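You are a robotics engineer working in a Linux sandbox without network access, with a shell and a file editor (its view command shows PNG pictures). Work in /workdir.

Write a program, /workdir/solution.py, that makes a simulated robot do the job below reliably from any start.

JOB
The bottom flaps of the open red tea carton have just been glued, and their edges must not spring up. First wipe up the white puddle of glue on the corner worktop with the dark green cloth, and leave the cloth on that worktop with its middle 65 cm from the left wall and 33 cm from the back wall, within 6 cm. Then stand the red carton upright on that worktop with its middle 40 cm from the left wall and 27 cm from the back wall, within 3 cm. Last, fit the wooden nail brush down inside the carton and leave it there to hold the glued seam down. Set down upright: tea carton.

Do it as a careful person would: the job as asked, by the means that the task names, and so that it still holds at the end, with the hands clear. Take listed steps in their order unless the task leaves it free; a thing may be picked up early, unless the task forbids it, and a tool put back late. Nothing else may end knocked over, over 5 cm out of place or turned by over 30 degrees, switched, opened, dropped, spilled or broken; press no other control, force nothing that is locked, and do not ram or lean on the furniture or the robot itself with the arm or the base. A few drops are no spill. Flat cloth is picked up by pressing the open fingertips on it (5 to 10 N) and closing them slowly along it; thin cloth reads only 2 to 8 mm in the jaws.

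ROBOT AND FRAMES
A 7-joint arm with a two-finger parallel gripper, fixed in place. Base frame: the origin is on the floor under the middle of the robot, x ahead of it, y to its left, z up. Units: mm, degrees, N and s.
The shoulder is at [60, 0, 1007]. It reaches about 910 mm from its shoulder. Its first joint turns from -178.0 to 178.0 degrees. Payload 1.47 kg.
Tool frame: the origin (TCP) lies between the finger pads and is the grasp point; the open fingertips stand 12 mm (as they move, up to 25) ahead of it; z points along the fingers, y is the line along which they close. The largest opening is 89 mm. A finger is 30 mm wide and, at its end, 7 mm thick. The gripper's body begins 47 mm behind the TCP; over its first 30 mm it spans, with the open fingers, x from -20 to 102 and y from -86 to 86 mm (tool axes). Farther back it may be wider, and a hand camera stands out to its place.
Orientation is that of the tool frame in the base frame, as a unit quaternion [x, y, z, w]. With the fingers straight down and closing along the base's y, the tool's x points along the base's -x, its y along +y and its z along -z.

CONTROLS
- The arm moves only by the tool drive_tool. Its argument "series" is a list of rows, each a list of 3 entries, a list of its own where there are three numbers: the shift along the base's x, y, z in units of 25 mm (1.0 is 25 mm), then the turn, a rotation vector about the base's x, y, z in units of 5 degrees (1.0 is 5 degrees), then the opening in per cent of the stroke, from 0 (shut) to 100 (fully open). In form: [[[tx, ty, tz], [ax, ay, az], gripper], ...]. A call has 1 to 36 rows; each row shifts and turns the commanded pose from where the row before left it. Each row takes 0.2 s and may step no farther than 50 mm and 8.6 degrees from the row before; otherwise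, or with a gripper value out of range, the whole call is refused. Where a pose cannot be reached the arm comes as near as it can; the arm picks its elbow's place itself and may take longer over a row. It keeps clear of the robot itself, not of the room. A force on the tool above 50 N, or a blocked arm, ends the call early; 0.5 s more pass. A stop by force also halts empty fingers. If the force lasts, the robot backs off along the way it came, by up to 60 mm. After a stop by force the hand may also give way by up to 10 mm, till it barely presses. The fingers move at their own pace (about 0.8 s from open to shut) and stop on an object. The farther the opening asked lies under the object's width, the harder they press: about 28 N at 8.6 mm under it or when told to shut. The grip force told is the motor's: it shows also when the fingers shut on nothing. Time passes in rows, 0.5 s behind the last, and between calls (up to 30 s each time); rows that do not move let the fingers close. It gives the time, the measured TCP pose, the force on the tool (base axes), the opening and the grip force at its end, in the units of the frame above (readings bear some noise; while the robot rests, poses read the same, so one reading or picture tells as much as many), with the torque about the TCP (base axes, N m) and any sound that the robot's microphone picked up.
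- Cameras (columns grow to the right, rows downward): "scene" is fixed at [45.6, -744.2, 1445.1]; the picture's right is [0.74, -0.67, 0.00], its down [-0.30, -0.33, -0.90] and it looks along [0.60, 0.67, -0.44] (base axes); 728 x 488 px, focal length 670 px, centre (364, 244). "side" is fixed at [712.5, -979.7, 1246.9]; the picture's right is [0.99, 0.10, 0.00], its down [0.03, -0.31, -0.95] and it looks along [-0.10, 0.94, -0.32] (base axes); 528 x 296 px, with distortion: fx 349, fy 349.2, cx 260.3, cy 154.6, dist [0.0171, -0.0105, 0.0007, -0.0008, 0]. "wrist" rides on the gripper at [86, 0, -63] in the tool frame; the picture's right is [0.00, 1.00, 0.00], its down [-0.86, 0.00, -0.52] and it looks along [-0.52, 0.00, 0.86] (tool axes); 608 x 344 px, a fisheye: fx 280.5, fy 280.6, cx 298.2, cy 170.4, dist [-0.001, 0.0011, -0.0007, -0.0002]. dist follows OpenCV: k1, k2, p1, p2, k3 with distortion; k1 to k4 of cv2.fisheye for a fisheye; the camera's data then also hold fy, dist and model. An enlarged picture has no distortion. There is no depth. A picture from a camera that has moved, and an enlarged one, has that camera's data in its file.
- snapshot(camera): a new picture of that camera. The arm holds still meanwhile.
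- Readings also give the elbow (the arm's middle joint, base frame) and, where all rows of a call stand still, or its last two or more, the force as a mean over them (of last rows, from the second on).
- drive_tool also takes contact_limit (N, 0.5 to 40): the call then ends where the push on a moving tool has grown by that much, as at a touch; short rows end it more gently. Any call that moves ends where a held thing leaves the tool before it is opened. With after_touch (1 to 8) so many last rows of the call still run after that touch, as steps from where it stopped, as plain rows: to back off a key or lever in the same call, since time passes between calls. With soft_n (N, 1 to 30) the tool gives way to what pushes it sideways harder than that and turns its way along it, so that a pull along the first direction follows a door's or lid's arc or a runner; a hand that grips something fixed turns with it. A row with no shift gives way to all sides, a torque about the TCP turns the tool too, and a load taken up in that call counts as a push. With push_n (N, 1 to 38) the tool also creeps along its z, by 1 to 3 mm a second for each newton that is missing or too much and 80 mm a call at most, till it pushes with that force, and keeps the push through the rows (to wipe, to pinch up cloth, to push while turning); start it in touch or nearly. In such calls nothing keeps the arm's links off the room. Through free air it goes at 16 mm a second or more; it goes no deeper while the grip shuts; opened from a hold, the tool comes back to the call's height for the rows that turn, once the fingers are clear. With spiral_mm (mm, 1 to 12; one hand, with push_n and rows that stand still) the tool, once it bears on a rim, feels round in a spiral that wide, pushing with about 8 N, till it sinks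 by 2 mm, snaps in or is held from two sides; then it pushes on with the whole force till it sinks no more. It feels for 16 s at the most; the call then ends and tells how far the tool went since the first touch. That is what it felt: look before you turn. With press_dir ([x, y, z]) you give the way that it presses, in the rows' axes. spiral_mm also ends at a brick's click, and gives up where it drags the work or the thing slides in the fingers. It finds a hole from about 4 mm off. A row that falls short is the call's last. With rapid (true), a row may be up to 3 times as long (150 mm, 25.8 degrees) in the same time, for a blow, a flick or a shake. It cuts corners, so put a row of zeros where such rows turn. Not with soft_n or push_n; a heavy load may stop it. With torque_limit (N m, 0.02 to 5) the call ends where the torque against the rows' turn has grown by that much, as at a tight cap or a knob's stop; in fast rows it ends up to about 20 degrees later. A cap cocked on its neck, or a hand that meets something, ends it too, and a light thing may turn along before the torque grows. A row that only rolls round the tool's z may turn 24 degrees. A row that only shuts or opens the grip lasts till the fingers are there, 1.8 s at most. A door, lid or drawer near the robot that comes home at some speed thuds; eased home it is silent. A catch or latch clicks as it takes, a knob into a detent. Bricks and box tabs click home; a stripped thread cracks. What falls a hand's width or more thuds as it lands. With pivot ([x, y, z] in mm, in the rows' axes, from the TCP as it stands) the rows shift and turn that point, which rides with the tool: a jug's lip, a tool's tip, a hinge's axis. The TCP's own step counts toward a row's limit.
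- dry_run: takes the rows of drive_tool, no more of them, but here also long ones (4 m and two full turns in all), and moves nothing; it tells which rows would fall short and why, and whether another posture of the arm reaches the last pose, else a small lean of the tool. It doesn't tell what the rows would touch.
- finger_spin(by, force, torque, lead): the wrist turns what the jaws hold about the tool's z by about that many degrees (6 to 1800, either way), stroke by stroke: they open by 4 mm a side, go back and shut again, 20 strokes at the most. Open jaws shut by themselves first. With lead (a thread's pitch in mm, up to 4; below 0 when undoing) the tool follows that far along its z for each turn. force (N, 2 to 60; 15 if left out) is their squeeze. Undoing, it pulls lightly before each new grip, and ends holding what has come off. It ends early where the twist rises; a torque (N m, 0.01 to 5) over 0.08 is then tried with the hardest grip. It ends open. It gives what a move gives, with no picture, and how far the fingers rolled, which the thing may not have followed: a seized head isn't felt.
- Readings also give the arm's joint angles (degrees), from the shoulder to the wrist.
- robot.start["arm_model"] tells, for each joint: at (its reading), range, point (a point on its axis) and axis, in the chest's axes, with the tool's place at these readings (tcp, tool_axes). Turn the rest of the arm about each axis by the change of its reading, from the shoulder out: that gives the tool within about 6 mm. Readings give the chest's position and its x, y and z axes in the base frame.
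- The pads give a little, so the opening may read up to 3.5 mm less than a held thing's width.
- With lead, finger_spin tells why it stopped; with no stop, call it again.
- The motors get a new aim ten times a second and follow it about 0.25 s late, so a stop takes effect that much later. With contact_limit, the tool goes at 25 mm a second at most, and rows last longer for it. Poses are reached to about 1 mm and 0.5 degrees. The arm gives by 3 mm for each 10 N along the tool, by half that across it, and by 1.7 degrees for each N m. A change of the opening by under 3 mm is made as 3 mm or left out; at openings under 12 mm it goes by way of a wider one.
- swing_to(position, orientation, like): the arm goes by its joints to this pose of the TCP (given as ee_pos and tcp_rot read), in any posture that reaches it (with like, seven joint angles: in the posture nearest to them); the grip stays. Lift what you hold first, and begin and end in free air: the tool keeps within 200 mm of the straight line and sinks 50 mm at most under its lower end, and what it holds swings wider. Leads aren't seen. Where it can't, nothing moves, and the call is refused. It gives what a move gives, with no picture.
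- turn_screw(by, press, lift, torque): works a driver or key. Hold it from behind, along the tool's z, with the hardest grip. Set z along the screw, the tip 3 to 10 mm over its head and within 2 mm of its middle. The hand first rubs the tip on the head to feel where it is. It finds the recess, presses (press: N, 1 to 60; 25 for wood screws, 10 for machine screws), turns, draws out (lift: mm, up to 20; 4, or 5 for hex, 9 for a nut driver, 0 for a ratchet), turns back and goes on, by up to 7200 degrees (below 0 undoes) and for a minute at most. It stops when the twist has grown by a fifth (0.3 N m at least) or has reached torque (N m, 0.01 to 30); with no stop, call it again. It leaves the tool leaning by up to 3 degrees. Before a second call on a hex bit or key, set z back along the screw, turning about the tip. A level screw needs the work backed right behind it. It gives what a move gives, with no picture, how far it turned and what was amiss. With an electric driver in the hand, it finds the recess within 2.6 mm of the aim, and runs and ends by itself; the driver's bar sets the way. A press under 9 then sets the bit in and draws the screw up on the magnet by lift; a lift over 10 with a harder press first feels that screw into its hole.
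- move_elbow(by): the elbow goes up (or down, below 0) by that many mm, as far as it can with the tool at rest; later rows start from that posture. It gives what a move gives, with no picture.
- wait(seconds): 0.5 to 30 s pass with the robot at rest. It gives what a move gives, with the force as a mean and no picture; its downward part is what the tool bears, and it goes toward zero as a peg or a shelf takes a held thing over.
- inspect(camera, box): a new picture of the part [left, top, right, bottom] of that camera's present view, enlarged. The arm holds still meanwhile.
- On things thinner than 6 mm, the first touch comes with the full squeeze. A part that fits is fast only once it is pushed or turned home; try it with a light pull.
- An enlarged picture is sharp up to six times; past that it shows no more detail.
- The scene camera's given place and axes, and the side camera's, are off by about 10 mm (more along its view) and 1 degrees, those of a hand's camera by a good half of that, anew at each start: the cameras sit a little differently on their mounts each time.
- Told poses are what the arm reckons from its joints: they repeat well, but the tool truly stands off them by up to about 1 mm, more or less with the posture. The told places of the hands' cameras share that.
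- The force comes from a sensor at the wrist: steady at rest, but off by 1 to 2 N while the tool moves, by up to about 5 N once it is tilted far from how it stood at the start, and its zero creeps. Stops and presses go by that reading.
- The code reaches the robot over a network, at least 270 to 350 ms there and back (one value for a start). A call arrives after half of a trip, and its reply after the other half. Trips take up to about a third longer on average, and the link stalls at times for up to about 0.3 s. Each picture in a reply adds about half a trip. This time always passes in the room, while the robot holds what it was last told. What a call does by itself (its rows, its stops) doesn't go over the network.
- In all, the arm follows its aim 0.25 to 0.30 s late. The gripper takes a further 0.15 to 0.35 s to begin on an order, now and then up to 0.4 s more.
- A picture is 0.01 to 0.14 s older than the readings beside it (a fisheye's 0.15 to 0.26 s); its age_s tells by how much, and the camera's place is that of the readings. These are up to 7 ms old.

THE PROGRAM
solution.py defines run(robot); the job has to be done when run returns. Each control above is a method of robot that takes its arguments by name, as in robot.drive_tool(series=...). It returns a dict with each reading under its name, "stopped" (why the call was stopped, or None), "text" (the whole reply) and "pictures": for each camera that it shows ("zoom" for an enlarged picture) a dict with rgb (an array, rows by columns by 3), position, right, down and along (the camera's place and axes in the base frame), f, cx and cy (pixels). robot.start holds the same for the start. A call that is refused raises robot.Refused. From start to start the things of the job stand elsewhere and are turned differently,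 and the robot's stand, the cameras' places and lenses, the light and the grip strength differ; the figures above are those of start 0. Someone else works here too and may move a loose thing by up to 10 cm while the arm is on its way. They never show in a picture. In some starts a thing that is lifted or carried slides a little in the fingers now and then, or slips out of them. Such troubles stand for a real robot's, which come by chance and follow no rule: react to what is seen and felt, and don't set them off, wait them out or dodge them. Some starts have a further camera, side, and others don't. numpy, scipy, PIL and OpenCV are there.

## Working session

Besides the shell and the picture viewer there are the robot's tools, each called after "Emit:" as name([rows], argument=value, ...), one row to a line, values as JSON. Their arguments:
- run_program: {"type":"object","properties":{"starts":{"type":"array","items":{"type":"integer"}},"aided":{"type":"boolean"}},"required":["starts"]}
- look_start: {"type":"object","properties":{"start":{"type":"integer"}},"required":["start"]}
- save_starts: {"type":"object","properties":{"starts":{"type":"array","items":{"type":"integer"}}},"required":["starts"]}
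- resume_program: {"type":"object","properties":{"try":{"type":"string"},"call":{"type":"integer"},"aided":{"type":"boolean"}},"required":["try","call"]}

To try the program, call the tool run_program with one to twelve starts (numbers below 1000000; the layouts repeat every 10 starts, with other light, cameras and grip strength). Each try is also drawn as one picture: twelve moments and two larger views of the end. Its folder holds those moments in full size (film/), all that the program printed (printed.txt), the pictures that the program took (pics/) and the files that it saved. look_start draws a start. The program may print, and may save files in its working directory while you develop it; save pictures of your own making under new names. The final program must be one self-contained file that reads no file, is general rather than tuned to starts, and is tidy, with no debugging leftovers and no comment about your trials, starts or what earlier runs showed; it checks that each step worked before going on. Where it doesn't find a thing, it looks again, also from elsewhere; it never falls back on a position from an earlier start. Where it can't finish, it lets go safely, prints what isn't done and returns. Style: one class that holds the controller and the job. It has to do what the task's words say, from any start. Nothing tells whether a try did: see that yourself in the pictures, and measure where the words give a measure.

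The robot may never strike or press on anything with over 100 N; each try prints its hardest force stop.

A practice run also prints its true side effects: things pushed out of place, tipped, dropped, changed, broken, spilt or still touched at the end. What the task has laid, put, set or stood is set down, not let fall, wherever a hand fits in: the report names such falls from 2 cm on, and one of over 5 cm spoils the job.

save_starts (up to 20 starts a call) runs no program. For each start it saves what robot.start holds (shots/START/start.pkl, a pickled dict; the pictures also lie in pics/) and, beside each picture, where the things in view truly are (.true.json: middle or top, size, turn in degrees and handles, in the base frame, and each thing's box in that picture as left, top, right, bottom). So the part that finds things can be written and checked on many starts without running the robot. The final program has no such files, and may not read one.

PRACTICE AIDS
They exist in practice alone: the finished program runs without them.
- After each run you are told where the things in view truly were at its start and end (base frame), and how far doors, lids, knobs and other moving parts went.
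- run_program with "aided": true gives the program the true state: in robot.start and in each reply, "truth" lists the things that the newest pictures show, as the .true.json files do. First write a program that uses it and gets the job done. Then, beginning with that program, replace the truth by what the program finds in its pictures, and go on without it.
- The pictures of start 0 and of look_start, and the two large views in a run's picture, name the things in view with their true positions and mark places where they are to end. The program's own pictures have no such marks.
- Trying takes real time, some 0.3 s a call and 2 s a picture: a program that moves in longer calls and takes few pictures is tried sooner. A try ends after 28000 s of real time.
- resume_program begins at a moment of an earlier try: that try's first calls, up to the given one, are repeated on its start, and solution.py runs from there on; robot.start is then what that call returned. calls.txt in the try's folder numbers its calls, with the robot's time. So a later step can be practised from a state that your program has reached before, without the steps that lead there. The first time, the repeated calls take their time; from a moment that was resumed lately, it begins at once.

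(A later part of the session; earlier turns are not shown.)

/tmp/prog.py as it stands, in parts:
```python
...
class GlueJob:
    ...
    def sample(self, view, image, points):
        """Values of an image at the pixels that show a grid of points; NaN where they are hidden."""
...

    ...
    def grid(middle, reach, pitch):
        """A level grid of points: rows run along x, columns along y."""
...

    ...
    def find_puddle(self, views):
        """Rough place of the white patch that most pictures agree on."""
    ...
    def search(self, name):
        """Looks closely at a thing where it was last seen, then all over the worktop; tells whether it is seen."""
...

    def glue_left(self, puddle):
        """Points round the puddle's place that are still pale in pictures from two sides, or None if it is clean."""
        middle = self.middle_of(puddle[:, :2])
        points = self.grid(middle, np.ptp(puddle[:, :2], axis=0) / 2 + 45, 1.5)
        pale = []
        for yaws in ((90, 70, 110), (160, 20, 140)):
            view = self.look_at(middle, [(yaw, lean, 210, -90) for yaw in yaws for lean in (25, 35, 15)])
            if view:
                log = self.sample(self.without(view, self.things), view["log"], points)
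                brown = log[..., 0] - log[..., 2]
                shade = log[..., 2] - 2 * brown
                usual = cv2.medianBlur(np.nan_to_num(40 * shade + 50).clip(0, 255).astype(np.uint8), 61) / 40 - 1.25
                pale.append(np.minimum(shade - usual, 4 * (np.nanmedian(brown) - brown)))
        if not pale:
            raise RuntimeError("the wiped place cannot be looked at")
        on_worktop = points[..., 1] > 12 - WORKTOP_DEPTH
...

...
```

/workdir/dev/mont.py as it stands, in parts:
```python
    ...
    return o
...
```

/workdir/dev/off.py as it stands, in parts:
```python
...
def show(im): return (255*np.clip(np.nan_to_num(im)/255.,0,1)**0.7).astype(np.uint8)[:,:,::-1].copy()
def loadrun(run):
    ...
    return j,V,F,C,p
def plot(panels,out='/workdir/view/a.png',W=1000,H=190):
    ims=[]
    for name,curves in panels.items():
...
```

```bash
cd /workdir && cat > dev/anom.py <<'E'
import sys,re,glob
for f in sorted(glob.glob('/workdir/runs/%s_*/trace.txt'%sys.argv[1])):
    L=open(f).read().split('\n'); out=[]
    for l in L:
        if l.startswith('<') and (' False' in l.split('TRUE')[0] or 'arr' in l and 'glue' in l or 'choose' in l and 'None' in l or 'aside' in l): out.append(' '.join(l.split()[1:3]))
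        m=re.search(r'w[\d.]+ (.+)',l)
        if l.startswith('  #') and m and 'changed by as much' not in m[1]: out.append(l.split()[0]+' '+m[1][15:60])
    F=max(max(abs(float(x)) for x in m.split(',')) for m in re.findall(r'F\[([^\]]*)\]','\n'.join(L)))
    print(f.split('/')[3],'F%.0f'%F,[l.split()[2] for l in L if l.startswith('< feel')],out)
E
python dev/anom.py 027
cat > dev/gluepic.py <<'E'
from off import *
rows=[]
for d in sorted(glob.glob('/workdir/runs/%s_*'%sys.argv[1])):
    j,V,D=loadrun(d.split('/')[-1]); G=[v for v in V if v['tag']=='glue_left']; l=G[0]['l']
    j.axes,j.origin,j.camera_error=l['axes'],l['origin'],l['err']
    S=[v for v in V if v['tag']=='survey']; p=j.find_puddle(S); g=j.grid(p,(150,95),1.2)[::-1]
    im=np.hstack([show(j.sample(v,v['rgb'].astype(np.float32),g)) for v in (S[-3],G[-2])]); cv2.putText(im,d[-2:],(4,14),0,.5,(0,0,255)); rows.append(im)
while len(rows)%2: rows.append(rows[0]*0)
cv2.imwrite('/workdir/view/a.png',np.vstack([np.hstack(rows[i:i+2]) for i in range(0,len(rows),2)]))
E
dev/py dev/gluepic.py 027
```

```text
027_start40 F7 ['39.04'] ['#2 1, -33, 1, 151, 1, 22, -1] F[0.0, 0.9, -0.2] ', '#4 8, -35, -18, 150, -24, 25, -73] F[-0.6, 0.7, ', '#8 4, -31, 19, 147, -2, 24, 18] F[-0.7, 0.7, -0.', '#10 2, 4, -22, 118, 4, 49, -137] F[-0.4, 0.4, -0.', '#12 1, -3, -21, 129, 2, 40, -87] F[-0.5, 0.6, 0.1', '#14 , -13, -12, 146, 3, 22, -11] F[-0.4, 0.8, -0.', '#16 4, -4, -1, 131, 2, 39, 68] F[-0.1, 0.4, 0.3] ', '#20 5, -27, 2, 149, -16, 30, 29] F[-0.5, 0.6, 0.1', '#22 5, -27, 2, 149, -16, 30, 29] F[-0.5, 0.7, -0.', '#23 , 8, -4, 112, 1, 60, 12] F[0.0, 0.6, 0.2] w66', '#25 , 10, -4, 113, 0, 57, 13] F[-0.4, 0.4, 0.3] w', '#27 , 12, -4, 116, 1, 51, 12] F[0.4, -0.3, 6.6] w', '#28 , 9, -4, 113, 1, 58, 12] F[-0.1, 0.2, -0.3] w', '#29  12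, -12, 109, 2, 59, -8] F[-0.1, 0.5, -0.1] ', '#31  20, -10, 104, 4, 56, -7] F[-0.1, -2.7, 5.4] ', '#32 , 21, -11, 103, 5, 56, -14] F[2.5, 0.3, 4.3] ', '#33  20, -8, 104, 4, 56, -8] F[-0.4, 3.1, 5.4] w1', '#34  14, -8, 112, 3, 53, -9] F[1.2, -2.2, 5.3] w1', '#35  12, -8, 109, 2, 60, -9] F[-0.3, 0.1, -0.4] w', '#36 4, 23, -14, 94, 6, 64, -31] F[0.0, 0.3, 0.0] ', '#38 15, 25, -14, 96, 7, 60, -31] F[-0.3, 0.4, 0.0', '#39 5, 22, -14, 90, 6, 69, -30] F[-0.3, 0.6, -0.1', '#40 5, 22, -14, 90, 6, 69, -30] F[-0.5, 0.3, 0.0]', '#41 18, -9, -16, 130, 25, 35, -52] F[-0.9, 0.5, -', '#43 14, -16, 5, 144, 10, 28, -16] F[-0.8, 0.4, 0.', '#45 2, -15, -7, 142, 4, 29, -83] F[-0.5, 0.8, 0.4', '#47 79, -20, 92, 136, -24, -7, 48] F[-0.7, 0.6, -', '#49 79, -20, 92, 136, -24, -7, 48] F[-0.6, 0.5, 0', '#50 -30, 35, 56, 91, -54, 56, 42] F[-0.7, 0.3, 0.', '#52 -26, 41, 51, 88, -58, 53, 43] F[-0.7, 0.4, 0.', '#53 -25, 41, 51, 88, -58, 53, 43] F[-0.5, -0.3, 0', '#54 -26, 40, 52, 87, -56, 55, 41] F[-0.7, 0.1, -1', '#55 -70, 20, 68, 118, -42, 35, 22] F[-0.4, 0.5, -', '#57 -68, 22, 65, 119, -47, 34, 25] F[-0.6, 0.3, 0', '#58 -92, 12, 89, 122, -30, 36, 14] F[-0.5, 0.4, 0', '#59 -92, 12, 89, 122, -30, 36, 14] F[-0.5, 0.4, 0', '#60 132, 42, 137, 144, -52, 38, 38] F[-0.5, 0.7, ', '#61 , -30, 0, 148, 1, 24, -1] F[-0.6, 0.9, 0.2] w', '#62 , -21, -2, 163, 2, -14, -3] F[-0.8, 0.8, 0.1]', '#64 13, -8, 16, 134, 6, 24, -6] F[-0.5, 0.3, 0.2]', '#66 13, -8, 16, 134, 6, 24, -6] F[-0.6, 0.4, 0.2]', '#67 3, 8, 18, 118, -8, 41, 16] F[-0.5, 0.6, 0.1] ', '#69 4, 14, 17, 118, -12, 34, 18] F[-0.5, 0.7, 0.5', '#70 4, 14, 17, 118, -11, 34, 18] F[-0.2, 0.5, 0.1', '#71 4, 12, 18, 117, -10, 38, 17] F[-0.5, 0.5, -0.', '#72 23, 24, 16, 85, 9, 75, -102] F[-0.2, 0.3, -0.', '#73 8, 22, 14, 90, 0, 69, -95] F[-0.4, -0.1, -0.4', '#74 -6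, 22, 12, 91, -21, 70, -79] F[-0.5, 0.1, -0', '#75 5, 25, 10, 88, -36, 77, -66] F[-0.4, 0.2, -1.', '#76 5, 25, 10, 88, -36, 77, -66] F[-0.3, -0.2, -0', '#77 6, 25, 10, 84, -36, 82, -66] F[-0.4, -0.1, -0', '#78 6, 25, 10, 84, -35, 82, -67] F[-0.6, 0.0, -0.', '#79 , -30, -2, 148, -3, 24, 3] F[-0.9, 0.7, -0.2]', '#80 42, -33, -51, 159, 7, -4, -40] F[-0.6, 0.9, 0', '#82 42, -33, -52, 159, 7, -4, -40] F[-0.2, 0.8, 0', '#83 1, 14, -36, 101, 10, 58, -8] F[-0.6, 0.3, 0.1', '#85 0, 14, -34, 100, 10, 58, -8] F[-0.5, 0.1, -0.', '#86 0, 14, -34, 100, 10, 58, -8] F[-0.4, 0.3, 0.0', '#87 1, -14, -54, 132, 10, 32, -41] F[-0.9, 0.4, 0', '#89 41, -33, -48, 159, 16, -5, -46] F[-0.6, 0.9, ', '#91 5, -30, 5, 148, 5, 24, -3] F[-0.8, 0.2, -0.1]']
027_start41 F7 ['40.43'] ['#1 , -29, 2, 130, 1, 79, -121] F[0.0, 0.0, 0.2] ', '#2 5, -31, 0, 149, 0, 22, 0] F[-0.2, -0.2, -0.2]', '#4 3, -32, -18, 148, -22, 24, -74] F[-0.2, -0.5,', '#8 8, -27, 28, 142, -6, 24, 27] F[-0.3, -0.4, -0', '#10 8, 6, -7, 116, 2, 48, -130] F[0.0, -0.1, 0.5]', '#12 7, -1, -7, 127, 2, 40, -82] F[0.1, -0.2, 0.0]', '#14 5, -10, -3, 144, 1, 21, -4] F[-0.3, -0.3, 0.1', '#16 9, -2, 6, 128, 1, 39, 74] F[-0.1, -0.2, -0.1]', '#20 7, -20, 11, 144, -16, 29, 35] F[-0.2, -0.2, 0', '#22 7, -20, 11, 144, -16, 29, 35] F[-0.3, -0.5, 0', '#23 , 13, 10, 106, -3, 61, 79] F[0.0, -0.4, 0.0] ', '#25 , 15, 10, 107, -3, 59, 79] F[0.0, -0.3, 0.1] ', '#27 , 17, 10, 109, -3, 54, 80] F[-0.1, -1.6, 7.1]', '#28 , 14, 11, 106, -3, 60, 79] F[0.0, -0.4, 0.1] ', '#29 , 14, 10, 107, -2, 59, -1] F[0.0, -0.1, 0.0] ', '#31 , 23, 10, 100, -5, 57, 3] F[1.2, -2.7, 6.2] w', '#32 , 22, 10, 101, -4, 56, -4] F[1.3, 1.5, 4.4] w', '#33 , 23, 13, 100, -6, 57, 2] F[-1.8, 1.2, 5.1] w', '#34 , 17, 13, 110, -5, 54, 1] F[2.8, -0.4, 5.6] w', '#35 1, 15, 13, 106, -4, 60, 0] F[-0.1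, -0.4, -0.4', '#36 8, 22, 7, 95, -3, 64, -20] F[-0.1, -0.1, -0.5', '#38 8, 24, 7, 98, -3, 59, -19] F[0.0, -0.1, 0.3] ', '#39 , 21, 7, 92, -3, 68, -20] F[-0.1, -0.2, 0.1] ', '#40 , 21, 7, 92, -3, 68, -20] F[-0.1, -0.4, -0.1]', '#41 2, -10, 5, 132, 27, 34, -48] F[-0.4, -0.5, 0.', '#43 7, -16, 26, 141, 16, 28, -15] F[-0.3, -0.6, 0', '#45 7, -14, 14, 140, 9, 28, -80] F[-0.2, -0.4, 0.', '#47 5, -20, 71, 148, 21, -10, 7] F[-0.6, -0.9, 0.', '#49 5, -20, 71, 148, 21, -10, 7] F[-0.5, -0.8, 0.', '#50 4, -29, 21, 146, 23, 24, -17] F[-0.4, -0.7, 0', '#51 5, -27, 0, 146, 0, 23, 1] F[-0.5, -0.6, 0.0] ', '#52 0, 15, 13, 107, -6, 32, 22] F[-0.2, -0.6, 0.0', '#55 9, 8, 14, 108, -3, 38, 20] F[-0.2, -0.7, 0.3]', 'take:carton False', '#56 9, 9, 14, 108, -3, 39, 20] F[-0.3, -0.4, 0.2]', '#57 4, -8, 19, 137, -96, 5, 103] F[-0.5, -0.9, -0', '#59 34, -20, 18, 148, -91, 2, 100] F[-0.5, -0.9, ', '#61 34, -20, 18, 148, -91, 2, 100] F[-0.4, -0.5, ', '#62 27, 3, 27, 122, -22, 35, 24] F[0.1, -0.4, 0.0', '#64 28, 11, 25, 120, -31, 30, 30] F[-0.2, -0.3, -', '#65 28, 11, 25, 120, -31, 31, 30] F[0.3, -1.2, 0.', '#66 27, 10, 26, 119, -28, 33, 28] F[0.0, -0.4, -1', '#67 20, 11, 24, 118, -22, 30, 14] F[0.0, -0.2, 0.', '#69 20, 11, 24, 117, -22, 30, 14] F[-0.3, -0.6, 0', '#70 19, 2, 26, 119, -13, 36, 7] F[-0.1, -0.6, -0.', '#71 19, 2, 26, 119, -13, 36, 7] F[-0.1, -0.3, -0.', '#72 62, -18, -10, 147, 93, 4, -100] F[-0.4, -1.1,', '#74 20, -2, 60, 126, -2, 25, 7] F[-0.2, -1.1, -0.', '#76 20, -2, 60, 126, -2, 25, 7] F[0.1, -1.0, -0.3', '#77 9, 24, 56, 108, -27, 46, 16] F[-0.1, -0.9, -0', '#79 4, 30, 50, 107, -33, 42, 19] F[0.0, -0.4, -0.', '#80 4, 29, 50, 108, -33, 41, 20] F[-0.1, -0.6, -0', '#81 3, 27, 52, 106, -31, 44, 18] F[-0.1, -0.5, -0', '#82 8, 43, 69, 83, -26, 77, -77] F[0.0, -0.8, -0.', '#83 , 40, 66, 86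, -32, 76, -72] F[0.6, -0.5, -0.9', '#84 12, 36, 57, 84, -44, 83, -63] F[0.3, -0.3, -1', '#85 28, 38, 50, 80, -56, 93, -55] F[0.2, -0.2, -0', '#86 28, 38, 50, 80, -56, 93, -55] F[0.2, -0.1, -0', '#87 33, 38, 49, 73, -55, 100, -57] F[0.1, -0.3, -', '#88 33, 38, 49, 73, -55, 100, -57] F[0.1, -0.4, 0', '#89 6, -30, 28, 145, 30, 26, -22] F[-0.1, -1.1, -', '#90 5, -27, 0, 146, 0, 23, 0] F[-0.3, -0.8, -0.6]', '#91 91, -28, -47, 159, 14, -8, -38] F[-0.1, -1.2,', '#93 91, -28, -47, 159, 14, -8, -38] F[-0.3, -1.2,', '#94 2, 15, -26, 98, 8, 58, -3] F[0.2, -0.7, -0.1]', '#96 0, 15, -24, 98, 7, 58, -2] F[0.2, -0.5, -0.2]', '#97 0, 15, -24, 98, 7, 58, -2] F[0.1, -0.4, -0.5]', '#98 1, -13, -43, 134, 9, 30, -35] F[-0.1, -0.6, -', '#100 91, -28, -45, 158, 22, -8, -45] F[-0.2, -1.1,', '#102 8, -27, 8, 147, 8, 22, -6] F[-0.2, -0.8, -0.5']
027_start42 F7 ['39.69'] ['#1 2, -35, 0, 134, 0, 81, -77] F[0.0, 0.1, 0.2] ', '#2 5, -46, 0, 158, -1, 28, 0] F[-0.4, -0.2, 0.3]', '#4 2, -47, -18, 157, -27, 31, -70] F[-0.5, -0.1,', '#8 5, -42, 18, 154, 1, 29, 17] F[-0.2, 0.1, 0.3]', '#10 6, -2, -32, 125, 1, 47, -137] F[0.1, 0.0, 0.1', '#12 4, -10, -30, 135, -3, 39, -85] F[0.2, -0.1, 0', '#14 8, -19, -14, 152, 0, 22, -11] F[-0.1, 0.0, 0.', '#16 6, -10, 2, 137, 3, 38, 66] F[0.3, 0.2, 0.1] w', '#20 0, -35, 4, 155, -14, 32, 29] F[0.3, 0.1, 0.1]', '#22 0, -35, 4, 155, -14, 32, 29] F[0.1, -0.1, 0.0', '#23 , 2, -4, 120, 0, 58, 13] F[0.3, 0.1, 0.1] w66', '#25 , 4, -4, 121, 0, 55, 13] F[0.4, 0.1, 0.0] w66', '#27 , 6, -3, 124, 0, 50, 13] F[0.6, 0.9, 6.7] w18', '#28 , 3, -3, 120, 0, 57, 14] F[0.0, 0.3, -0.1] w1', '#29 , 6, -12, 117, 2, 57, -10] F[0.4, 0.2, -0.1] ', '#31 , 15, -7, 112, 2, 54, -7] F[2.5, -1.8, 4.9] w', '#32 , 16, -8, 111, 3, 54, -14] F[2.0, 2.0, 4.9] w', '#33 , 15, -2, 111, 1, 54, -7] F[-1.9, 1.5, 5.4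] w', '#34 , 9, -2, 119, 0, 51, -8] F[3.5, -0.2, 5.6] w1', '#35 , 6, -2, 116, 0, 58, -8] F[0.8, 0.1, -0.7] w1', '#36 , 18, -9, 102, 3, 61, -30] F[0.4, 0.1, -0.3] ', '#38 , 20, -9, 104, 4, 57, -30] F[0.6, 0.2, 0.0] w', '#39 , 16, -9, 98, 3, 67, -30] F[0.8, 0.2, -0.2] w', '#40 , 16, -9, 98, 3, 67, -30] F[0.7, 0.1, -0.1] w', '#41 1, -13, -13, 135, 26, 37, -55] F[-0.1, 0.1, 0', '#43 4, -24, 11, 149, 17, 30, -22] F[0.5, 0.1, 0.0', '#45 7, -22, -4, 148, 7, 30, -86] F[0.3, -0.1, 0.2', '#47 2, 0, 35, 128, -81, 24, 100] F[0.1, 0.0, 0.3]', '#49 2, 0, 35, 128, -81, 24, 100] F[0.1, 0.2, 0.4]', '#50 38, 22, 35, 98, -39, 50, 45] F[0.1, 0.2, 0.0]', '#52 40, 28, 32, 97, -44, 46, 47] F[0.1, 0.1, 0.2]', '#53 40, 28, 32, 97, -44, 46, 47] F[0.7, -0.4, 0.7', '#54 40, 27, 33, 96, -42, 48, 46] F[-0.1, 0.1, -1.', '#55 9, 3, 29, 128, -13, 25, 2] F[0.6, 0.1, -0.1] ', '#57 9, 3, 29, 128, -13, 25, 2] F[0.2, 0.1, 0.3] w', '#58 10, -8, 28, 129, -1, 34, -7] F[0.3, 0.0, 0.1]', '#59 10, -8, 28, 129, -1, 34, -7] F[0.3, -0.2, 0.1', '#60 5, -29, 0, 167, 38, -12, -32] F[-0.1, 0.3, 0.', '#62 8, -32, 53, 142, 14, 34, 28] F[0.2, 0.2, 0.2]', '#64 8, -32, 53, 142, 14, 34, 28] F[0.4, 0.1, 0.0]', '#65 7, 10, 58, 118, 8, 54, 98] F[1.0, 0.6, 0.2] w', '#67 12, 15, 55, 121, 3, 47, 103] F[0.6, 0.6, 0.4]', '#68 12, 15, 55, 121, 3, 47, 103] F[0.7, 0.6, 0.4]', '#69 10, 12, 56, 119, 6, 50, 102] F[0.7, 0.5, -0.3', '#70 4, 22, 46, 94, -1, 72, 84] F[0.9, 0.4, -0.6] ', '#71  20, 44, 98, -10, 68, 90] F[0.6, 0.2, -0.6] w', '#72 14, 19, 40, 99, -29, 71, 107] F[0.4, 0.4, -0.', '#73 26, 22, 37, 98, -45, 79, 120] F[0.1, -0.1, -0', '#74 26, 22, 37, 98, -45, 79, 120] F[0.1, 0.0, -0.', '#75 27, 22, 38, 95, -44, 82, 120] F[0.5, 0.2, -0.', '#76 27, 22, 38, 95, -44, 82, 120] F[0.4, 0.1, -0.', '#77 4, -38, 1, 154, 2, 27, -2] F[0.2, 0.3, 0.2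] w', '#78 77, -39, -45, 165, 9, -2, -43] F[0.5, 0.4, 0.', '#80 77, -39, -45, 165, 9, -2, -42] F[0.6, 0.3, 0.', '#81 6, 7, -23, 108, 4, 56, -6] F[0.5, 0.1, 0.1] w', '#83 4, 6, -21, 108, 3, 56, -5] F[0.7, 0.1, 0.0] w', '#84 4, 6, -21, 109, 3, 55, -5] F[0.2, 0.1, -0.1] ', '#85 4, -18, -45, 136, 9, 33, -43] F[0.6, 0.3, 0.1', '#87 76, -38, -42, 164, 19, -1, -50] F[0.5, 0.2, 0', '#89 7, -38, 8, 154, 11, 26, -8] F[0.3, 0.1, 0.2] ']
027_start43 F7 ['39.89'] ['#1 , -28, 1, 130, 0, 79, -83] F[0.1, 0.1, 0.2] w', '#2 5, -43, 0, 156, 0, 27, 0] F[0.1, 0.3, 0.4] w8', '#4 2, -45, -18, 156, -26, 30, -71] F[0.2, 0.2, 0', '#8 3, -38, 26, 150, 1, 28, 24] F[0.2, -0.1, 0.4]', '#10 1, -4, -21, 127, -1, 47, -128] F[0.1, 0.0, 0.', '#12 9, -12, -19, 137, -4, 39, -77] F[0.1, 0.1, 0.', '#14 5, -20, -3, 154, 0, 22, -3] F[0.1, 0.2, 0.4] ', '#16 2, -11, 14, 138, 4, 38, 72] F[0.0, 0.0, 0.4] ', '#20 5, -31, 16, 151, -9, 32, 33] F[0.2, 0.3, 0.6]', '#22 5, -31, 16, 151, -9, 32, 33] F[0.2, 0.3, 0.6]', '#23 , 4, 10, 117, -1, 59, 20] F[0.0, 0.1, 0.2] w6', '#25 , 6, 10, 118, -1, 56, 20] F[0.1, 0.0, 0.2] w6', '#27 , 9, 11, 120, -2, 51, 20] F[-0.2, 1.1, 6.9] w', '#28 , 5, 11, 117, -1, 57, 20] F[0.0, -0.1, -0.1] ', '#29 , 5, 2, 118, 0, 57, -2] F[0.0, 0.0, -0.1] w18', '#31 , 14, 5, 113, -2, 53, 2] F[2.3, -1.7, 5.6] w1', '#32 , 14, 4, 113, -1, 53, -6] F[1.1, 2.2, 4.4] w1', '#33 , 14, 8, 113, -2, 53, 0] F[-1.7, 2.0, 5.8] w1', '#34 , 8, 8, 121, -2, 51, -1] F[2.9, -0.7, 5.8] w1', '#35 , 5, 8, 118, -1, 57, -1] F[0.1, 0.2, -0.1] w1', '#36 , 13, 0, 108, 0, 59, -23] F[0.0, 0.0, -0.3] w', '#38 2, 15, 0, 110, 0, 56, -23] F[0.0, 0.3, 0.2] w', '#39 2, 12, 0, 104, 0, 65, -23] F[-0.1, 0.1, 0.1] ', '#40 2, 12, 0, 104, 0, 65, -23] F[-0.1, 0.1, 0.1] ', '#41 0, -20, -7, 141, 24, 34, -49] F[0.0, 0.4, 0.6', '#43 4, -26, 19, 150, 18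, 31, -16] F[0.1, 0.3, 0.6', '#45 7, -23, 4, 149, 6, 30, -78] F[0.0, 0.4, 0.4] ', '#47 22, -24, 89, 140, 7, -6, 25] F[0.2, 0.3, 0.6]', '#49 22, -24, 89, 140, 7, -6, 25] F[0.2, 0.3, 0.7]', '#50 2, -40, 13, 154, 18, 28, -13] F[0.0, 0.6, 0.6', '#51 5, -38, 0, 154, 0, 26, 0] F[0.2, 0.3, 0.8] w2', '#52 42, 20, 20, 100, -30, 43, 32] F[-0.2, 0.3, 0.', '#54 43, 26, 18, 98, -33, 39, 34] F[-0.2, 0.6, 0.7', '#55 43, 26, 18, 98, -33, 40, 34] F[0.2, -0.1, 0.8', '#56 43, 25, 19, 97, -32, 42, 32] F[-0.1, 0.4, -1.', '#57 26, 2, 17, 128, -17, 27, 11] F[-0.3, 0.7, -0.', '#59 26, 4, 17, 129, -20, 24, 13] F[-0.2, 0.5, 0.6', '#60 27, -7, 18, 131, -10, 32, 6] F[-0.1, 0.5, 0.4', '#61 27, -7, 18, 131, -10, 32, 6] F[-0.2, 0.5, 0.5', '#62 76, -34, -26, 166, 33, -7, -47] F[0.4, 0.3, 0', '#64 53, 23, 27, 97, -19, 33, 14] F[0.1, 0.1, 0.2]', '#66 53, 23, 27, 97, -19, 33, 14] F[0.0, 0.1, 0.2]', '#67 44, 49, 43, 68, -23, 55, -70] F[0.3, 0.0, 0.0', '#69 47, 54, 41, 66, -25, 52, -70] F[0.2, 0.2, 0.1', '#70 47, 54, 41, 66, -25, 52, -70] F[0.1, 0.0, 0.1', '#71 47, 53, 41, 64, -24, 54, -70] F[0.1, 0.1, -0.', '#72 2, 20, 48, 97, 0, 69, -91] F[0.0, 0.0, -0.5] ', '#73  19, 46, 100, -10, 66, -83] F[-0.1, 0.1, -0.4', '#74 18, 21, 42, 97, -30, 73, -66] F[-0.3, 0.2, -0', '#75 32, 26, 38, 92, -45, 85, -54] F[-0.3, 0.5, 0.', '#76 32, 26, 38, 92, -45, 85, -54] F[-0.3, 0.5, 0.', '#77 34, 26, 39, 90, -44, 88, -55] F[-0.3, 0.3, 0.', '#78 34, 26, 39, 90, -44, 88, -55] F[-0.5, 0.3, 0.', '#79 1, -39, 14, 153, 19, 28, -15] F[0.0, 0.4, 0.6', '#80 5, -38, 0, 154, 0, 27, 0] F[-0.1, 0.4, 0.6] w', '#81 76, -34, -27, 166, 35, -7, -50] F[0.4, 0.2, 0', '#83 76, -34, -27, 166, 35, -7, -50] F[0.4, 0.1, 0', '#84 0, 6, 10, 108, -2, 56, 6] F[-0.1, 0.2, 0.4] w', '#86 0, 6, 11, 108, -3, 56, 6] F[0.1, 0.3, 0.4] w1', '#87 0, 6, 11, 108, -3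, 56, 6] F[-0.1, 0.1, 0.5] w', '#88 0, -20, -16, 142, 19, 33, -45] F[0.0, 0.3, 0.', '#90 78, -34, -24, 164, 49, -7, -62] F[0.5, -0.1, ', '#92 6, -40, 19, 153, 26, 30, -18] F[0.0, 0.1, 0.7', '#93 5, -38, 0, 154, 0, 27, 0] F[0.3, 0.2, 0.7] w8']
027_start44 F7 ['40.79'] ['#1 4, -23, 2, 125, 1, 77, -65] F[0.1, 0.2, -0.1]', '#2 5, -45, -1, 157, -1, 28, 1] F[0.0, -0.5, -0.3', '#4 3, -46, -18, 156, -27, 31, -70] F[0.1, 0.1, -', '#8 8, -33, 41, 141, -2, 31, 37] F[0.2, 0.0, -0.2', '#10 3, -3, 0, 126, -2, 47, -115] F[-0.2, -0.1, -0', '#12 0, -10, 4, 137, -2, 38, -65] F[0.1, 0.2, -0.1', '#14 1, -19, 17, 151, 0, 22, 13] F[-0.2, 0.3, 0.0]', '#16 7, -10, 32, 135, 3, 39, 87] F[0.1, -0.1, -0.1', '#20 7, -22, 36, 140, -9, 34, 45] F[0.1, 0.4, -0.3', '#22 7, -22, 36, 140, -9, 34, 45] F[0.2, 0.2, -0.3', '#23 , 14, 33, 106, -9, 62, 36] F[-0.2, 0.2, -0.2]', '#25 , 16, 33, 108, -11, 59, 37] F[-0.2, 0.4, 0.2]', '#27 , 18, 32, 111, -12, 54, 37] F[-0.5, 1.3, 6.9]', '#28 , 15, 33, 107, -10, 60, 36] F[-0.3, 0.3, -0.1', '#29 , 7, 26, 116, -4, 57, 12] F[-0.1, 0.1, -0.4] ', '#31 , 18, 25, 110, -9, 54, 18] F[1.9, -1.6, 5.6] ', '#32 , 14, 23, 114, -7, 53, 9] F[1.4, 1.9, 4.8] w1', '#33 , 17, 26, 111, -9, 54, 16] F[-1.3, 2.5, 5.3] ', '#34 , 10, 26, 120, -6, 51, 14] F[3.3, -0.5, 6.3] ', '#35 , 8, 27, 116, -4, 58, 12] F[0.1, 0.1, -0.6] w', '#36 6, 8, 17, 114, -3, 58, -10] F[-0.3, 0.1, 0.0]', '#38 6, 11, 17, 117, -4, 54, -10] F[-0.1, 0.2, 0.0', '#39 6, 6, 17, 111, -2, 64, -11] F[0.2, 0.3, 0.1] ', '#40 6, 6, 17, 111, -2, 64, -11] F[0.1, 0.2, 0.0] ', '#41 9, -28, 8, 150, 25, 32, -36] F[0.0, 0.4, -0.2', '#43 1, -27, 36, 148, 21, 30, -3] F[0.3, 0.2, 0.0]', '#45 5, -23, 21, 148, 6, 30, -63] F[0.3, 0.5, -0.4', '#47 60, 9, 37, 120, -83, 31, 101] F[0.3, 0.9, -0.', '#49 60, 9, 36, 120, -83, 31, 101] F[0.3, 0.8, -0.',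 '#50 62, 33, 37, 83, -47, 66, 64] F[0.1, -0.2, -0.', '#52 62, 37, 35, 84, -50, 61, 66] F[0.2, 0.2, 0.0]', '#53 62, 37, 35, 83, -50, 61, 65] F[0.6, -0.6, 0.1', '#54 62, 36, 35, 82, -48, 63, 64] F[0.4, -0.2, -1.', '#55 24, 4, 32, 125, -27, 32, 29] F[0.4, 0.0, -1.3', '#57 24, 6, 31, 126, -30, 30, 32] F[0.3, -0.1, 0.2', '#58 25, -5, 32, 127, -16, 36, 22] F[0.0, 0.1, -0.', '#59 25, -5, 32, 127, -16, 36, 22] F[0.1, 0.1, -0.', '#60 4, -34, 43, 163, -13, -6, 40] F[0.4, 0.4, -0.', '#62 2, -38, -7, 154, -9, 26, 6] F[0.3, 0.3, -0.5]', '#63 7, 10, 59, 112, -44, 54, 84] F[0.4, 0.4, 0.1]', '#65 7, 10, 59, 112, -44, 54, 84] F[0.3, 0.5, -0.1', '#66 9, -38, -4, 154, -5, 26, 4] F[0.2, 0.4, -0.3]', '#67 75, 27, 6, 87, 13, 66, -96] F[-0.1, 1.0, -0.2', '#69 75, 27, 6, 87, 13, 66, -96] F[-0.1, 1.1, -0.2', '#70 06, 5, -3, 114, -33, 49, 77] F[0.2, 0.5, -0.2', '#72 01, -7, -6, 128, -35, 44, 73] F[-0.1, 0.4, 0.', 'is_still_there:brush False', '#74 01, -7, -6, 128, -35, 44, 73] F[0.1, 0.4, 0.1', '#75 85, 21, -15, 96, 22, 68, -111] F[-0.2, 1.1, 0', '#77 87, 24, -16, 99, 24, 62, -112] F[-0.1, 0.9, 0', '#78 87, 24, -16, 99, 24, 63, -112] F[-0.2, 0.9, -', '#79 87, 22, -16, 98, 23, 65, -110] F[0.1, 0.8, -0', '#80 8, 12, -20, 105, 21, 60, -77] F[0.3, 1.2, -0.', '#81 8, 12, -20, 105, 21, 60, -77] F[0.0, 1.2, -0.', '#82 6, 9, -20, 100, 19, 67, -76] F[0.1, 1.2, -0.3', 'carry False', 'insert_brush False', '#83 6, 9, -20, 100, 19, 67, -76] F[0.1, 1.1, -0.4', '#84 7, -39, -12, 154, -16, 27, 12] F[0.3, 0.3, -0', '#85 6, -38, 0, 154, 0, 26, 0] F[0.1, 0.3, 0.0] w8', '#86 8, -25, 55, 139, -30, 20, 67] F[0.0, 0.1, -0.', '#88 86, -26, -12, 158, -8, 3, 1] F[0.0, 1.6, -0.8', '#90 [56, 21, 58, 104, -61, 86, 121] F[0.4, -1.1, ', '#92 [56, 21, 58, 104, -61, 86, 121] F[0.3, -1.0, ', '#93 8, -39, -13, 153, -18, 28, 13] F[0.2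, 0.2, -0', '#94 5, -38, 0, 154, 0, 26, 0] F[0.1, 0.1, -0.4] w', '#95 [67, 40, 28, 70, -26, 87, -32] F[0.3, -0.6, 0', '#96 [65, 40, 28, 77, -27, 80, -31] F[0.1, -0.5, 0', '#97 [65, 40, 28, 77, -27, 80, -31] F[0.3, -0.5, 0', '#98 [66, 39, 28, 75, -27, 84, -32] F[0.2, -0.4, -', '#99 7, 30, 10, 80, 4, 66, 93] F[0.1, 0.9, -0.8] w', '#100 8, 15, 2, 98, 16, 66, 88] F[-0.1, 1.0, -1.0] ', '#101 , 16, 2, 98, 5, 65, 97] F[0.4, 1.0, -0.8] w35', '#102 63, 20, 0, 92, -15, 73, 113] F[0.3, -0.4, -0.', '#103 72, 29, -1, 82, -28, 85, 122] F[0.1, -1.4, -0', '#104 72, 29, -1, 82, -28, 85, 122] F[0.1, -1.3, 0.', '#105 74, 30, 0, 75, -27, 91, 121] F[0.1, -1.1, 0.4', '#106 74, 30, 0, 75, -27, 91, 121] F[0.3, -1.1, 0.4', '#107 0, -41, -24, 152, -33, 31, 24] F[0.0, 0.5, -0', '#108 5, -38, 0, 154, 0, 26, 0] F[0.2, 0.3, -0.3] w', '#109 5, -33, 44, 163, -2, -6, 30] F[0.4, 0.4, -0.5', '#111 5, -33, 44, 163, -2, -6, 30] F[0.2, 0.4, -0.4', '#112 8, 11, 35, 104, -11, 57, 21] F[-0.1, 0.5, 0.0', '#114 8, 11, 35, 104, -11, 58, 21] F[0.3, 0.2, -0.2', '#115 8, 12, 35, 104, -11, 58, 22] F[0.3, 0.0, -0.1', '#116 2, -39, 14, 153, 18, 28, -13] F[0.3, 0.5, -0.', '#117 5, -38, 0, 154, 0, 26, 0] F[0.4, 0.3, -0.4] w', '#118 4, -30, -16, 151, 1, 28, -17] F[0.2, 0.3, -0.', '#120 6, -32, 44, 163, 2, -7, 26] F[0.4, 0.2, -0.2]', '#122 4, -38, 1, 154, 2, 26, -1] F[0.3, 0.4, -0.3] ']
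< truncated lines 6-7 >
..., 122] F[-0.3, 0.2, 0.0]', '#68 , 43, 38, 77, -22, 66, 122] F[0.1, 0.1, 0.3] ', '#69 , 42, 38, 75, -21, 69, 122] F[-0.2, 0.0, -0.6', '#70 , 22, 52, 96, -14, 69, 109] F[-0.1, 0.0, -0.9', '#71 0, 25, 48, 94, -24, 73, 118] F[-0.1, 0.1, -0.', '#72 38, 31, 41, 84, -41, 88, 129] F[-0.5, 0.4, -0', '#73 54, 40, 35, 74, -53, 103, 134] F[-0.6, 0.0, -', '#74 54, 40, 35, 74, -53, 103, 134] F[-0.6, 0.2, 0', '#75 63, 44, 33, 57, -54, 113, 130] F[-0.7, 0.4, -', '#76 63, 44, 33, 57, -54, 113, 130] F[-0.6, 0.2, 0', '#77 5, -32, 34, 159, -53, -4, 71] F[-0.1, 0.6, 0.', '#79 5, -32, 34, 159, -53, -4, 71] F[-0.3, 0.5, -0', '#80 6, 14, 50, 103, -16, 58, 25] F[0.0, 0.1, -0.1', '#82 7, 14, 48, 103, -16, 59, 25] F[-0.1, 0.1, -0.', '#83 7, 14, 48, 103, -16, 59, 25] F[-0.2, 0.2, 0.0', '#84 4, -40, 21, 152, 28, 30, -21] F[-0.2, 0.7, -0', '#85 5, -38, 0, 154, 0, 26, 0] F[-0.1, 0.3, 0.1] w', '#86 4, -29, -16, 150, 1, 29, -17] F[-0.1, 0.3, -0', '#88 5, -33, 45, 163, 2, -6, 28] F[-0.3, 0.3, -0.1', '#90 4, -38, 2, 154, 2, 26, -1] F[-0.6, 0.3, -0.1]']
027_start47 F7 ['39.36'] ['#1 , -42, -47, 125, -29, 87, -129] F[0.3, 0.2, -', '#2 6, -31, 0, 149, 0, 22, 1] F[-0.2, -0.2, -0.2]', '#4 4, -32, -19, 148, -23, 24, -74] F[0.0, 0.0, -', '#8 9, -26, 29, 141, -7, 25, 29] F[0.0, -0.3, -0.', '#10 8, 5, -2, 116, 0, 48, -123] F[-0.2, -0.1, -0.', '#12 8, -2, -1, 128, -1, 39, -73] F[0.1, 0.1, -0.3', '#14 2, -10, 7, 144, -1, 21, 5] F[0.0, 0.0, 0.0] w', '#16 5, -2, 16, 127, -2, 40, 82] F[0.1, -0.2, -0.3', '#20 5, -16, 19, 138, -18, 31, 42] F[0.1, 0.2, -0.', '#22 5, -16, 19, 138, -18, 31, 42] F[0.1, 0.1, -0.', '#23 , 17, 15, 101, -5, 63, 26] F[0.0, -0.1, -0.8]', '#25 , 18, 15, 103, -5, 60, 26] F[0.3, 0.3, -0.3] ', '#27 , 20, 15, 105, -6, 56, 26] F[-0.5, 0.1, 6.8] ', '#28 , 18, 16, 102, -5, 62, 26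] F[-0.1, 0.1, -0.6]', '#29 , 14, 9, 106, -3, 60, 5] F[-0.1, 0.0, -0.7] w', '#31 , 24, 10, 100, -5, 57, 8] F[1.8, -3.0, 6.1] w', '#32 , 22, 10, 102, -4, 56, 2] F[2.0, 1.7, 4.8] w1', '#33 , 24, 13, 100, -6, 57, 8] F[-2.0, 2.5, 5.6] w', '#34 , 17, 13, 110, -5, 53, 6] F[3.4, -0.4, 5.5] w', '#35 , 15, 14, 106, -4, 60, 6] F[0.0, -0.1, -0.8] ', '#36 , 19, 7, 100, -3, 62, -15] F[0.0, 0.0, -0.9] ', '#38 , 21, 7, 102, -3, 57, -15] F[0.1, 0.0, -0.4] ', '#39 , 17, 7, 96, -2, 67, -16] F[0.0, -0.3, -0.8] ', '#40 , 17, 7, 96, -2, 67, -16] F[0.0, -0.2, -0.7] ', '#41 9, -14, 3, 138, 24, 31, -40] F[-0.2, -0.2, -0', '#43 1, -15, 28, 141, 11, 28, -3] F[-0.1, -0.1, -0', '#45 2, -14, 16, 140, 5, 28, -70] F[-0.1, -0.1, -0', '#47 1, 12, 42, 118, -89, 18, 93] F[-0.1, -0.5, -0', '#49 1, 12, 42, 118, -89, 18, 93] F[0.0, -0.3, -0.', '#50 27, 39, 45, 79, -49, 57, 36] F[0.0, -0.1, -0.', '#52 29, 46, 43, 76, -54, 54, 38] F[0.1, -0.6, -0.', '#53 29, 46, 43, 76, -54, 54, 38] F[0.4, -0.7, -0.', '#54 29, 45, 44, 75, -52, 56, 36] F[0.0, -0.3, -2.', '#55 -3, 18, 55, 115, -41, 36, 31] F[0.2, -0.1, -1', '#57 0, 20, 53, 116, -44, 35, 34] F[0.2, -0.5, -0.', '#58 -10, 6, 62, 119, -26, 37, 21] F[-0.3, -0.5, -', '#59 -10, 6, 62, 119, -26, 37, 22] F[-0.2, -0.4, -', '#60 4, -19, 42, 156, 32, -13, -9] F[-0.2, -0.1, -', '#62 0, -29, 24, 145, 27, 25, -19] F[-0.3, -0.4, -', '#63 5, -27, 0, 146, 0, 22, 0] F[-0.1, -0.3, -0.5]', '#64 6, 4, 55, 118, -36, 44, 68] F[-0.1, -0.1, -0.', '#66 6, 4, 55, 118, -36, 44, 68] F[-0.2, 0.0, -0.7', '#67 4, -27, 0, 146, 2, 23, -2] F[0.0, -0.3, -0.6]', '#68 [60, 37, 14, 71, 6, 76, -107] F[0.0, 0.0, -0.', 'is_still_there:brush False', '#70 [55, 38, 13, 69, 6, 79, -111] F[-0.4, 0.0, -0', '#72 [56, 39, 14, 75, 6, 72, -111] F[0.0, -0.3, -0', '#73 [56, 39, 14, 76, 6, 71, -111] F[0.1, -0.1, -0',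 '#74 [56, 38, 14, 74, 6, 74, -110] F[-0.2, -0.3, -', '#75 1, 24, 3, 84, 14, 73, -96] F[-0.1, -0.3, -1.3', '#76 , 24, 2, 86, 5, 70, -88] F[0.0, -0.5, -1.2] w', '#77 61, 27, -4, 82, -14, 75, -75] F[0.1, -0.1, -1', '#78 70, 34, -7, 74, -26, 84, -66] F[-0.3, -0.3, -', '#79 70, 34, -7, 74, -26, 83, -66] F[-0.4, -0.3, -', '#80 72, 36, -6, 64, -26, 92, -67] F[-0.1, -0.7, -', '#81 72, 36, -6, 64, -26, 92, -67] F[-0.1, -0.6, -', '#82 4, -28, -19, 146, -21, 24, 15] F[-0.3, -0.5, ', '#83 5, -27, 0, 146, 0, 23, 0] F[-0.5, -0.4, -0.5]', '#84 0, -21, 37, 159, -5, -12, 20] F[-0.4, -0.3, -', '#86 0, -21, 37, 159, -5, -12, 20] F[-0.4, -0.2, -', '#87 9, 18, 29, 95, -12, 60, 15] F[-0.4, -0.4, -0.', '#89 0, 18, 28, 94, -12, 60, 15] F[-0.3, -0.2, -0.', '#90 0, 18, 28, 94, -12, 60, 15] F[-0.4, -0.1, -0.', '#91 4, -14, 8, 137, 26, 31, -42] F[-0.2, -0.1, -0', '#93 2, -16, 37, 155, 48, -14, -25] F[-0.4, -0.6, ', '#95 0, -32, 33, 144, 36, 28, -26] F[-0.6, -0.5, -', '#96 5, -27, 0, 146, 0, 22, 0] F[-0.3, -0.5, -0.6]']
027_start48 F7 ['40.08'] ['#1 , -39, -28, 132, -17, 83, -134] F[-0.4, 0.2, ', '#2 4, -33, 1, 150, 1, 22, 0] F[0.1, 0.0, 0.1] w8', '#4 3, -34, -18, 149, -22, 25, -74] F[-0.1, 0.3, ', '#8 7, -28, 32, 142, -5, 26, 29] F[0.2, 0.5, -0.1', '#10 6, 6, 0, 116, 0, 49, -123] F[0.1, 0.2, 0.0] w', '#12 6, -2, 0, 128, -1, 39, -73] F[0.4, 0.3, -0.3]', '#14 5, -10, 4, 144, -4, 21, 7] F[0.2, 0.5, -0.2] ', '#16 0, -1, 11, 127, -2, 39, 82] F[-0.1, 0.3, -0.2', '#20 6, -15, 17, 138, -19, 31, 44] F[0.1, 0.4, -0.', '#22 6, -15, 17, 138, -19, 31, 44] F[0.0, 0.4, -0.', '#23 , 17, 13, 101, -4, 63, 25] F[0.0, 0.5, -0.4] ', '#25 , 18, 13, 102, -5, 60, 25] F[-0.1, 0.4, -0.3]', '#27 , 20, 13, 105, -6, 55, 26] F[-0.1, 0.4, 7.2] ', '#28 , 17, 14, 102, -4, 61, 25] F[-0.1, 0.2, -0.4]', '#29 , 15, 8, 106, -2, 60, 5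] F[0.3, 0.4, -0.5] w1', '#31 , 24, 9, 99, -5, 58, 8] F[2.3, -2.1, 6.0] w17', '#32 , 22, 9, 101, -4, 57, 2] F[1.4, 2.3, 4.4] w17', '#33 , 24, 12, 99, -5, 58, 8] F[-1.1, 2.5, 4.7] w1', '#34 , 17, 12, 108, -5, 54, 7] F[2.8, -0.2, 5.3] w', '#35 , 15, 12, 106, -4, 60, 6] F[0.1, 0.1, -0.4] w', '#36 , 20, 6, 99, -2, 62, -16] F[0.3, 0.1, -0.4] w', '#38 , 21, 6, 102, -2, 58, -16] F[0.2, -0.1, -0.3]', '#39 , 18, 6, 95, -2, 67, -16] F[0.3, -0.1, -0.1] ', '#40 , 18, 6, 95, -2, 67, -16] F[0.4, -0.1, 0.1] w', '#41 0, -14, 3, 138, 23, 30, -40] F[0.3, 0.3, 0.1]', '#43 2, -15, 27, 141, 10, 28, -3] F[0.3, 0.1, 0.2]', '#45 3, -13, 15, 140, 4, 28, -69] F[0.1, 0.1, -0.2', '#47 24, 20, 61, 116, -93, 29, 94] F[0.1, 0.2, 0.0', '#49 24, 19, 61, 116, -92, 29, 94] F[0.0, 0.2, 0.0', '#50 44, 46, 55, 74, -62, 71, 57] F[-0.2, 0.2, -0.', '#52 46, 50, 52, 72, -64, 67, 57] F[-0.1, 0.2, -0.', '#53 46, 50, 52, 72, -64, 68, 57] F[0.4, -0.1, 0.0', '#54 46, 49, 52, 71, -63, 69, 56] F[0.2, 0.0, -1.5', '#55 -12, 27, 68, 113, -54, 44, 38] F[-0.1, 0.4, -', '#57 -10, 28, 65, 113, -56, 42, 40] F[0.1, 0.2, 0.', '#58 -23, 18, 80, 116, -43, 44, 33] F[0.1, 0.1, -0', '#59 -23, 18, 80, 116, -43, 44, 33] F[0.0, 0.0, -0', '#60 78, 42, 130, 141, -58, 40, 41] F[0.1, 0.3, -0', '#61 5, -26, 0, 146, 0, 22, 0] F[-0.1, 0.1, 0.0] w', '#62 5, -21, 41, 158, -6, -13, 23] F[0.0, 0.3, 0.1', '#64 8, -26, -3, 146, -3, 23, 2] F[0.0, 0.4, -0.2]', '#65 6, 10, 46, 112, -41, 46, 70] F[0.1, 0.4, -0.1', '#67 6, 10, 46, 112, -41, 46, 70] F[0.2, 0.4, -0.1', '#68 61, 35, 38, 83, -38, 71, 94] F[-0.1, 0.3, -0.', '#70 61, 38, 36, 84, -40, 66, 96] F[0.0, 0.0, 0.0]', '#71 61, 38, 36, 84, -40, 66, 96] F[-0.1, 0.1, 0.2', '#72 61, 37, 36, 83, -38, 68, 94] F[-0.1, 0.1, -0.', '#73 7, 43, 75, 90, -29, 70, -54] F[-0.1, 0.2, -0.', '#74 3, 47, 73, 82, -30, 78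, -70] F[0.3, 0.2, -0.5', '#75  45, 69, 82, -37, 79, -64] F[0.2, 0.0, -0.8] ', '#76 19, 42, 60, 78, -48, 88, -57] F[-0.4, -0.3, -', '#77 36, 45, 51, 70, -59, 99, -52] F[-0.1, 0.2, -0', '#78 36, 45, 51, 70, -59, 99, -52] F[-0.1, 0.1, 0.', '#79 43, 46, 49, 60, -59, 106, -55] F[0.0, -0.2, 0', '#80 43, 46, 49, 60, -59, 106, -55] F[0.0, -0.3, 0', '#81 4, -30, 30, 144, 32, 26, -23] F[0.1, -0.1, -0', '#82 5, -26, 0, 146, 0, 22, 0] F[-0.2, -0.2, -0.1]', '#83 9, -20, 37, 158, -5, -13, 19] F[0.1, 0.0, 0.0', '#85 9, -20, 37, 158, -5, -13, 19] F[0.1, 0.0, 0.0', '#86 9, 19, 29, 94, -13, 60, 16] F[-0.2, -0.2, 0.0', '#88 0, 19, 29, 94, -13, 60, 16] F[-0.1, -0.1, -0.', '#89 0, 19, 29, 94, -13, 60, 16] F[0.0, -0.1, -0.2', '#90 4, -14, 9, 138, 25, 30, -40] F[0.0, 0.0, 0.0]', '#92 8, -16, 41, 154, 46, -14, -23] F[-0.1, 0.4, -', '#94 2, -30, 32, 144, 34, 27, -25] F[0.3, 0.0, 0.0', '#95 4, -26, 0, 146, 0, 22, 0] F[0.1, 0.1, -0.4] w']
027_start49 F7 ['39.92'] ['#1 , -29, 1, 130, 1, 79, -120] F[-0.1, 0.1, 0.0]', '#2 , -59, 0, 163, 0, 35, 0] F[0.2, -0.1, 0.0] w8', '#4 8, -61, -17, 162, -28, 39, -70] F[0.0, -0.2, ', '#8 , -50, 27, 156, 5, 35, 25] F[0.1, -0.1, 0.1] ', '#10 8, -18, -31, 139, -12, 48, -120] F[-0.1, 0.1,', '#12 6, -25, -20, 149, -12, 41, -71] F[0.1, 0.0, 0', '#14 , -36, -2, 164, 0, 26, -2] F[0.1, 0.0, 0.0] w', '#16 17, -26, 19, 149, 11, 41, 68] F[-0.2, 0.1, 0.', '#20 2, -45, 22, 158, 0, 39, 32] F[0.0, -0.1, -0.1', '#22 2, -45, 22, 158, 0, 39, 32] F[0.0, -0.1, 0.0]', '#23  -7, 15, 129, 2, 57, 21] F[-0.4, 0.1, -0.1] w', '#25  -5, 15, 131, 2, 54, 22] F[0.0, 0.4, 0.1] w67', '#27  -2, 15, 133, 1, 49, 22] F[0.7, -0.4, 7.2] w1', '#28  -6, 15, 130, 2, 56, 21] F[-0.1, 0.2, -0.3] w', '#29 , -7, 1, 132, 0, 55, -2] F[-0.2, 0.5, 0.0] w1', '#31 , 3, 2, 127, 0, 50, 2] F[0.0, -2.7, 5.6] w18.', '#32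 , 2, -2, 128, 0, 50, -6] F[2.6, 0.9, 4.8] w18', '#33 , 3, 1, 127, 0, 50, 0] F[0.3, 3.3, 5.7] w18.5', '#34 , -3, 1, 134, 0, 49, -1] F[1.3, -2.6, 5.6] w1', '#35 , -7, 1, 131, 0, 56, -2] F[-0.1, 0.0, -0.5] w', '#36 4, 2, -12, 122, 0, 57, -26] F[0.0, 0.2, -0.6]', '#38 4, 4, -12, 124, 1, 52, -27] F[0.0, 0.1, -0.1]', '#39 3, 0, -12, 118, 0, 62, -26] F[-0.2, 0.1, -0.3', '#40 3, 0, -12, 118, 0, 62, -26] F[-0.2, 0.0, -0.3', '#41 15, -34, -21, 151, 10, 36, -42] F[-0.1, -0.2,', '#43 10, -41, 8, 160, 11, 36, -10] F[-0.2, 0.1, 0.', '#45 , -39, -8, 159, -7, 35, -68] F[0.0, 0.2, 0.1]', '#47 35, -35, 71, 151, 10, 0, 34] F[-0.1, -0.2, 0.', '#49 35, -35, 71, 151, 10, 0, 34] F[-0.3, -0.2, 0.', '#50 7, -57, 7, 163, 11, 36, -8] F[-0.1, 0.0, -0.1', '#51 11, 15, 44, 111, -27, 36, 50] F[0.0, -0.1, -0', '#53 7, 24, 40, 108, -37, 33, 57] F[-0.1, 0.0, 0.0', '#54 7, 24, 40, 108, -37, 33, 56] F[-0.1, -0.2, 0.', '#55 8, 22, 41, 107, -34, 35, 54] F[0.0, -0.1, -1.', '#56 29, -11, 42, 140, 22, 24, -2] F[-0.2, -0.1, -', '#58 30, -8, 43, 141, 20, 21, -1] F[0.1, 0.0, -0.1', '#59 25, -22, 36, 141, 28, 34, -6] F[-0.1, -0.1, -', '#60 25, -22, 36, 141, 27, 34, -6] F[-0.1, -0.1, 0', '#61 -1, -43, -11, 165, 60, 28, -90] F[-0.2, 0.0, ', '#63 -18, -31, 61, 138, 38, 32, -12] F[0.0, -0.1, ', '#65 -18, -31, 61, 138, 38, 32, -12] F[0.0, -0.1, ', '#66 22, -59, 20, 161, 32, 41, -24] F[0.0, 0.0, 0.', '#67 , -56, 0, 162, 0, 36, 0] F[0.0, -0.1, 0.0] w5', '#68 30, 15, 1, 104, 17, 60, -92] F[-0.2, 0.3, 0.0', '#70 30, 15, 1, 104, 17, 60, -92] F[-0.2, 0.2, 0.0', '#71 31, -15, 14, 140, -8, 26, 21] F[-0.1, 0.1, -0', '#73 29, -9, 8, 135, -5, 24, 11] F[0.0, 0.1, -0.1]', 'is_still_there:brush False', '#75 29, -9, 8, 135, -5, 24, 11] F[0.0, 0.1, -0.1]', '#76 6, 10, 1, 115, 22, 40, -103] F[-0.1, 0.2, 0.0', '#78 0, 16, -1, 114, 24, 36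, -105] F[-0.2, 0.1, -0', '#79 9, 16, -1, 114, 24, 36, -105] F[-0.3, 0.0, -0', '#80 0, 14, -1, 113, 22, 39, -103] F[-0.3, 0.0, -0', '#81 1, 2, -17, 112, 17, 68, -104] F[-0.1, 0.0, -0', '#82 , 2, -14, 115, 6, 63, -94] F[-0.2, 0.0, -0.7]', '#83 20, 4, -10, 114, -16, 66, -74] F[-0.1, 0.1, -', '#84 26, 10, -6, 109, -30, 75, -59] F[-0.3, 0.1, -', '#85 26, 10, -6, 109, -30, 75, -59] F[-0.2, 0.1, -', '#86 26, 10, -6, 109, -30, 75, -59] F[-0.1, 0.1, -', '#87 12, -46, -25, 166, 45, 22, -81] F[-0.1, -0.1,', '#89 12, -46, -25, 166, 45, 22, -81] F[0.1, -0.1, ', '#90 13, -7, 18, 122, 1, 54, 4] F[-0.3, -0.2, 0.1]', '#92 12, -6, 18, 122, 2, 54, 4] F[-0.2, -0.3, -0.1', '#93 12, -6, 18, 122, 2, 54, 4] F[0.0, -0.3, -0.1]', '#94 18, -34, -18, 152, 12, 36, -44] F[-0.1, -0.2,', '#96 13, -46, -25, 166, 44, 21, -79] F[-0.1, -0.3,', '#98 19, -58, 18, 161, 28, 40, -20] F[-0.1, -0.3, ', '#99 , -56, 0, 162, 0, 36, 0] F[-0.3, -0.3, 0.1] w']
```

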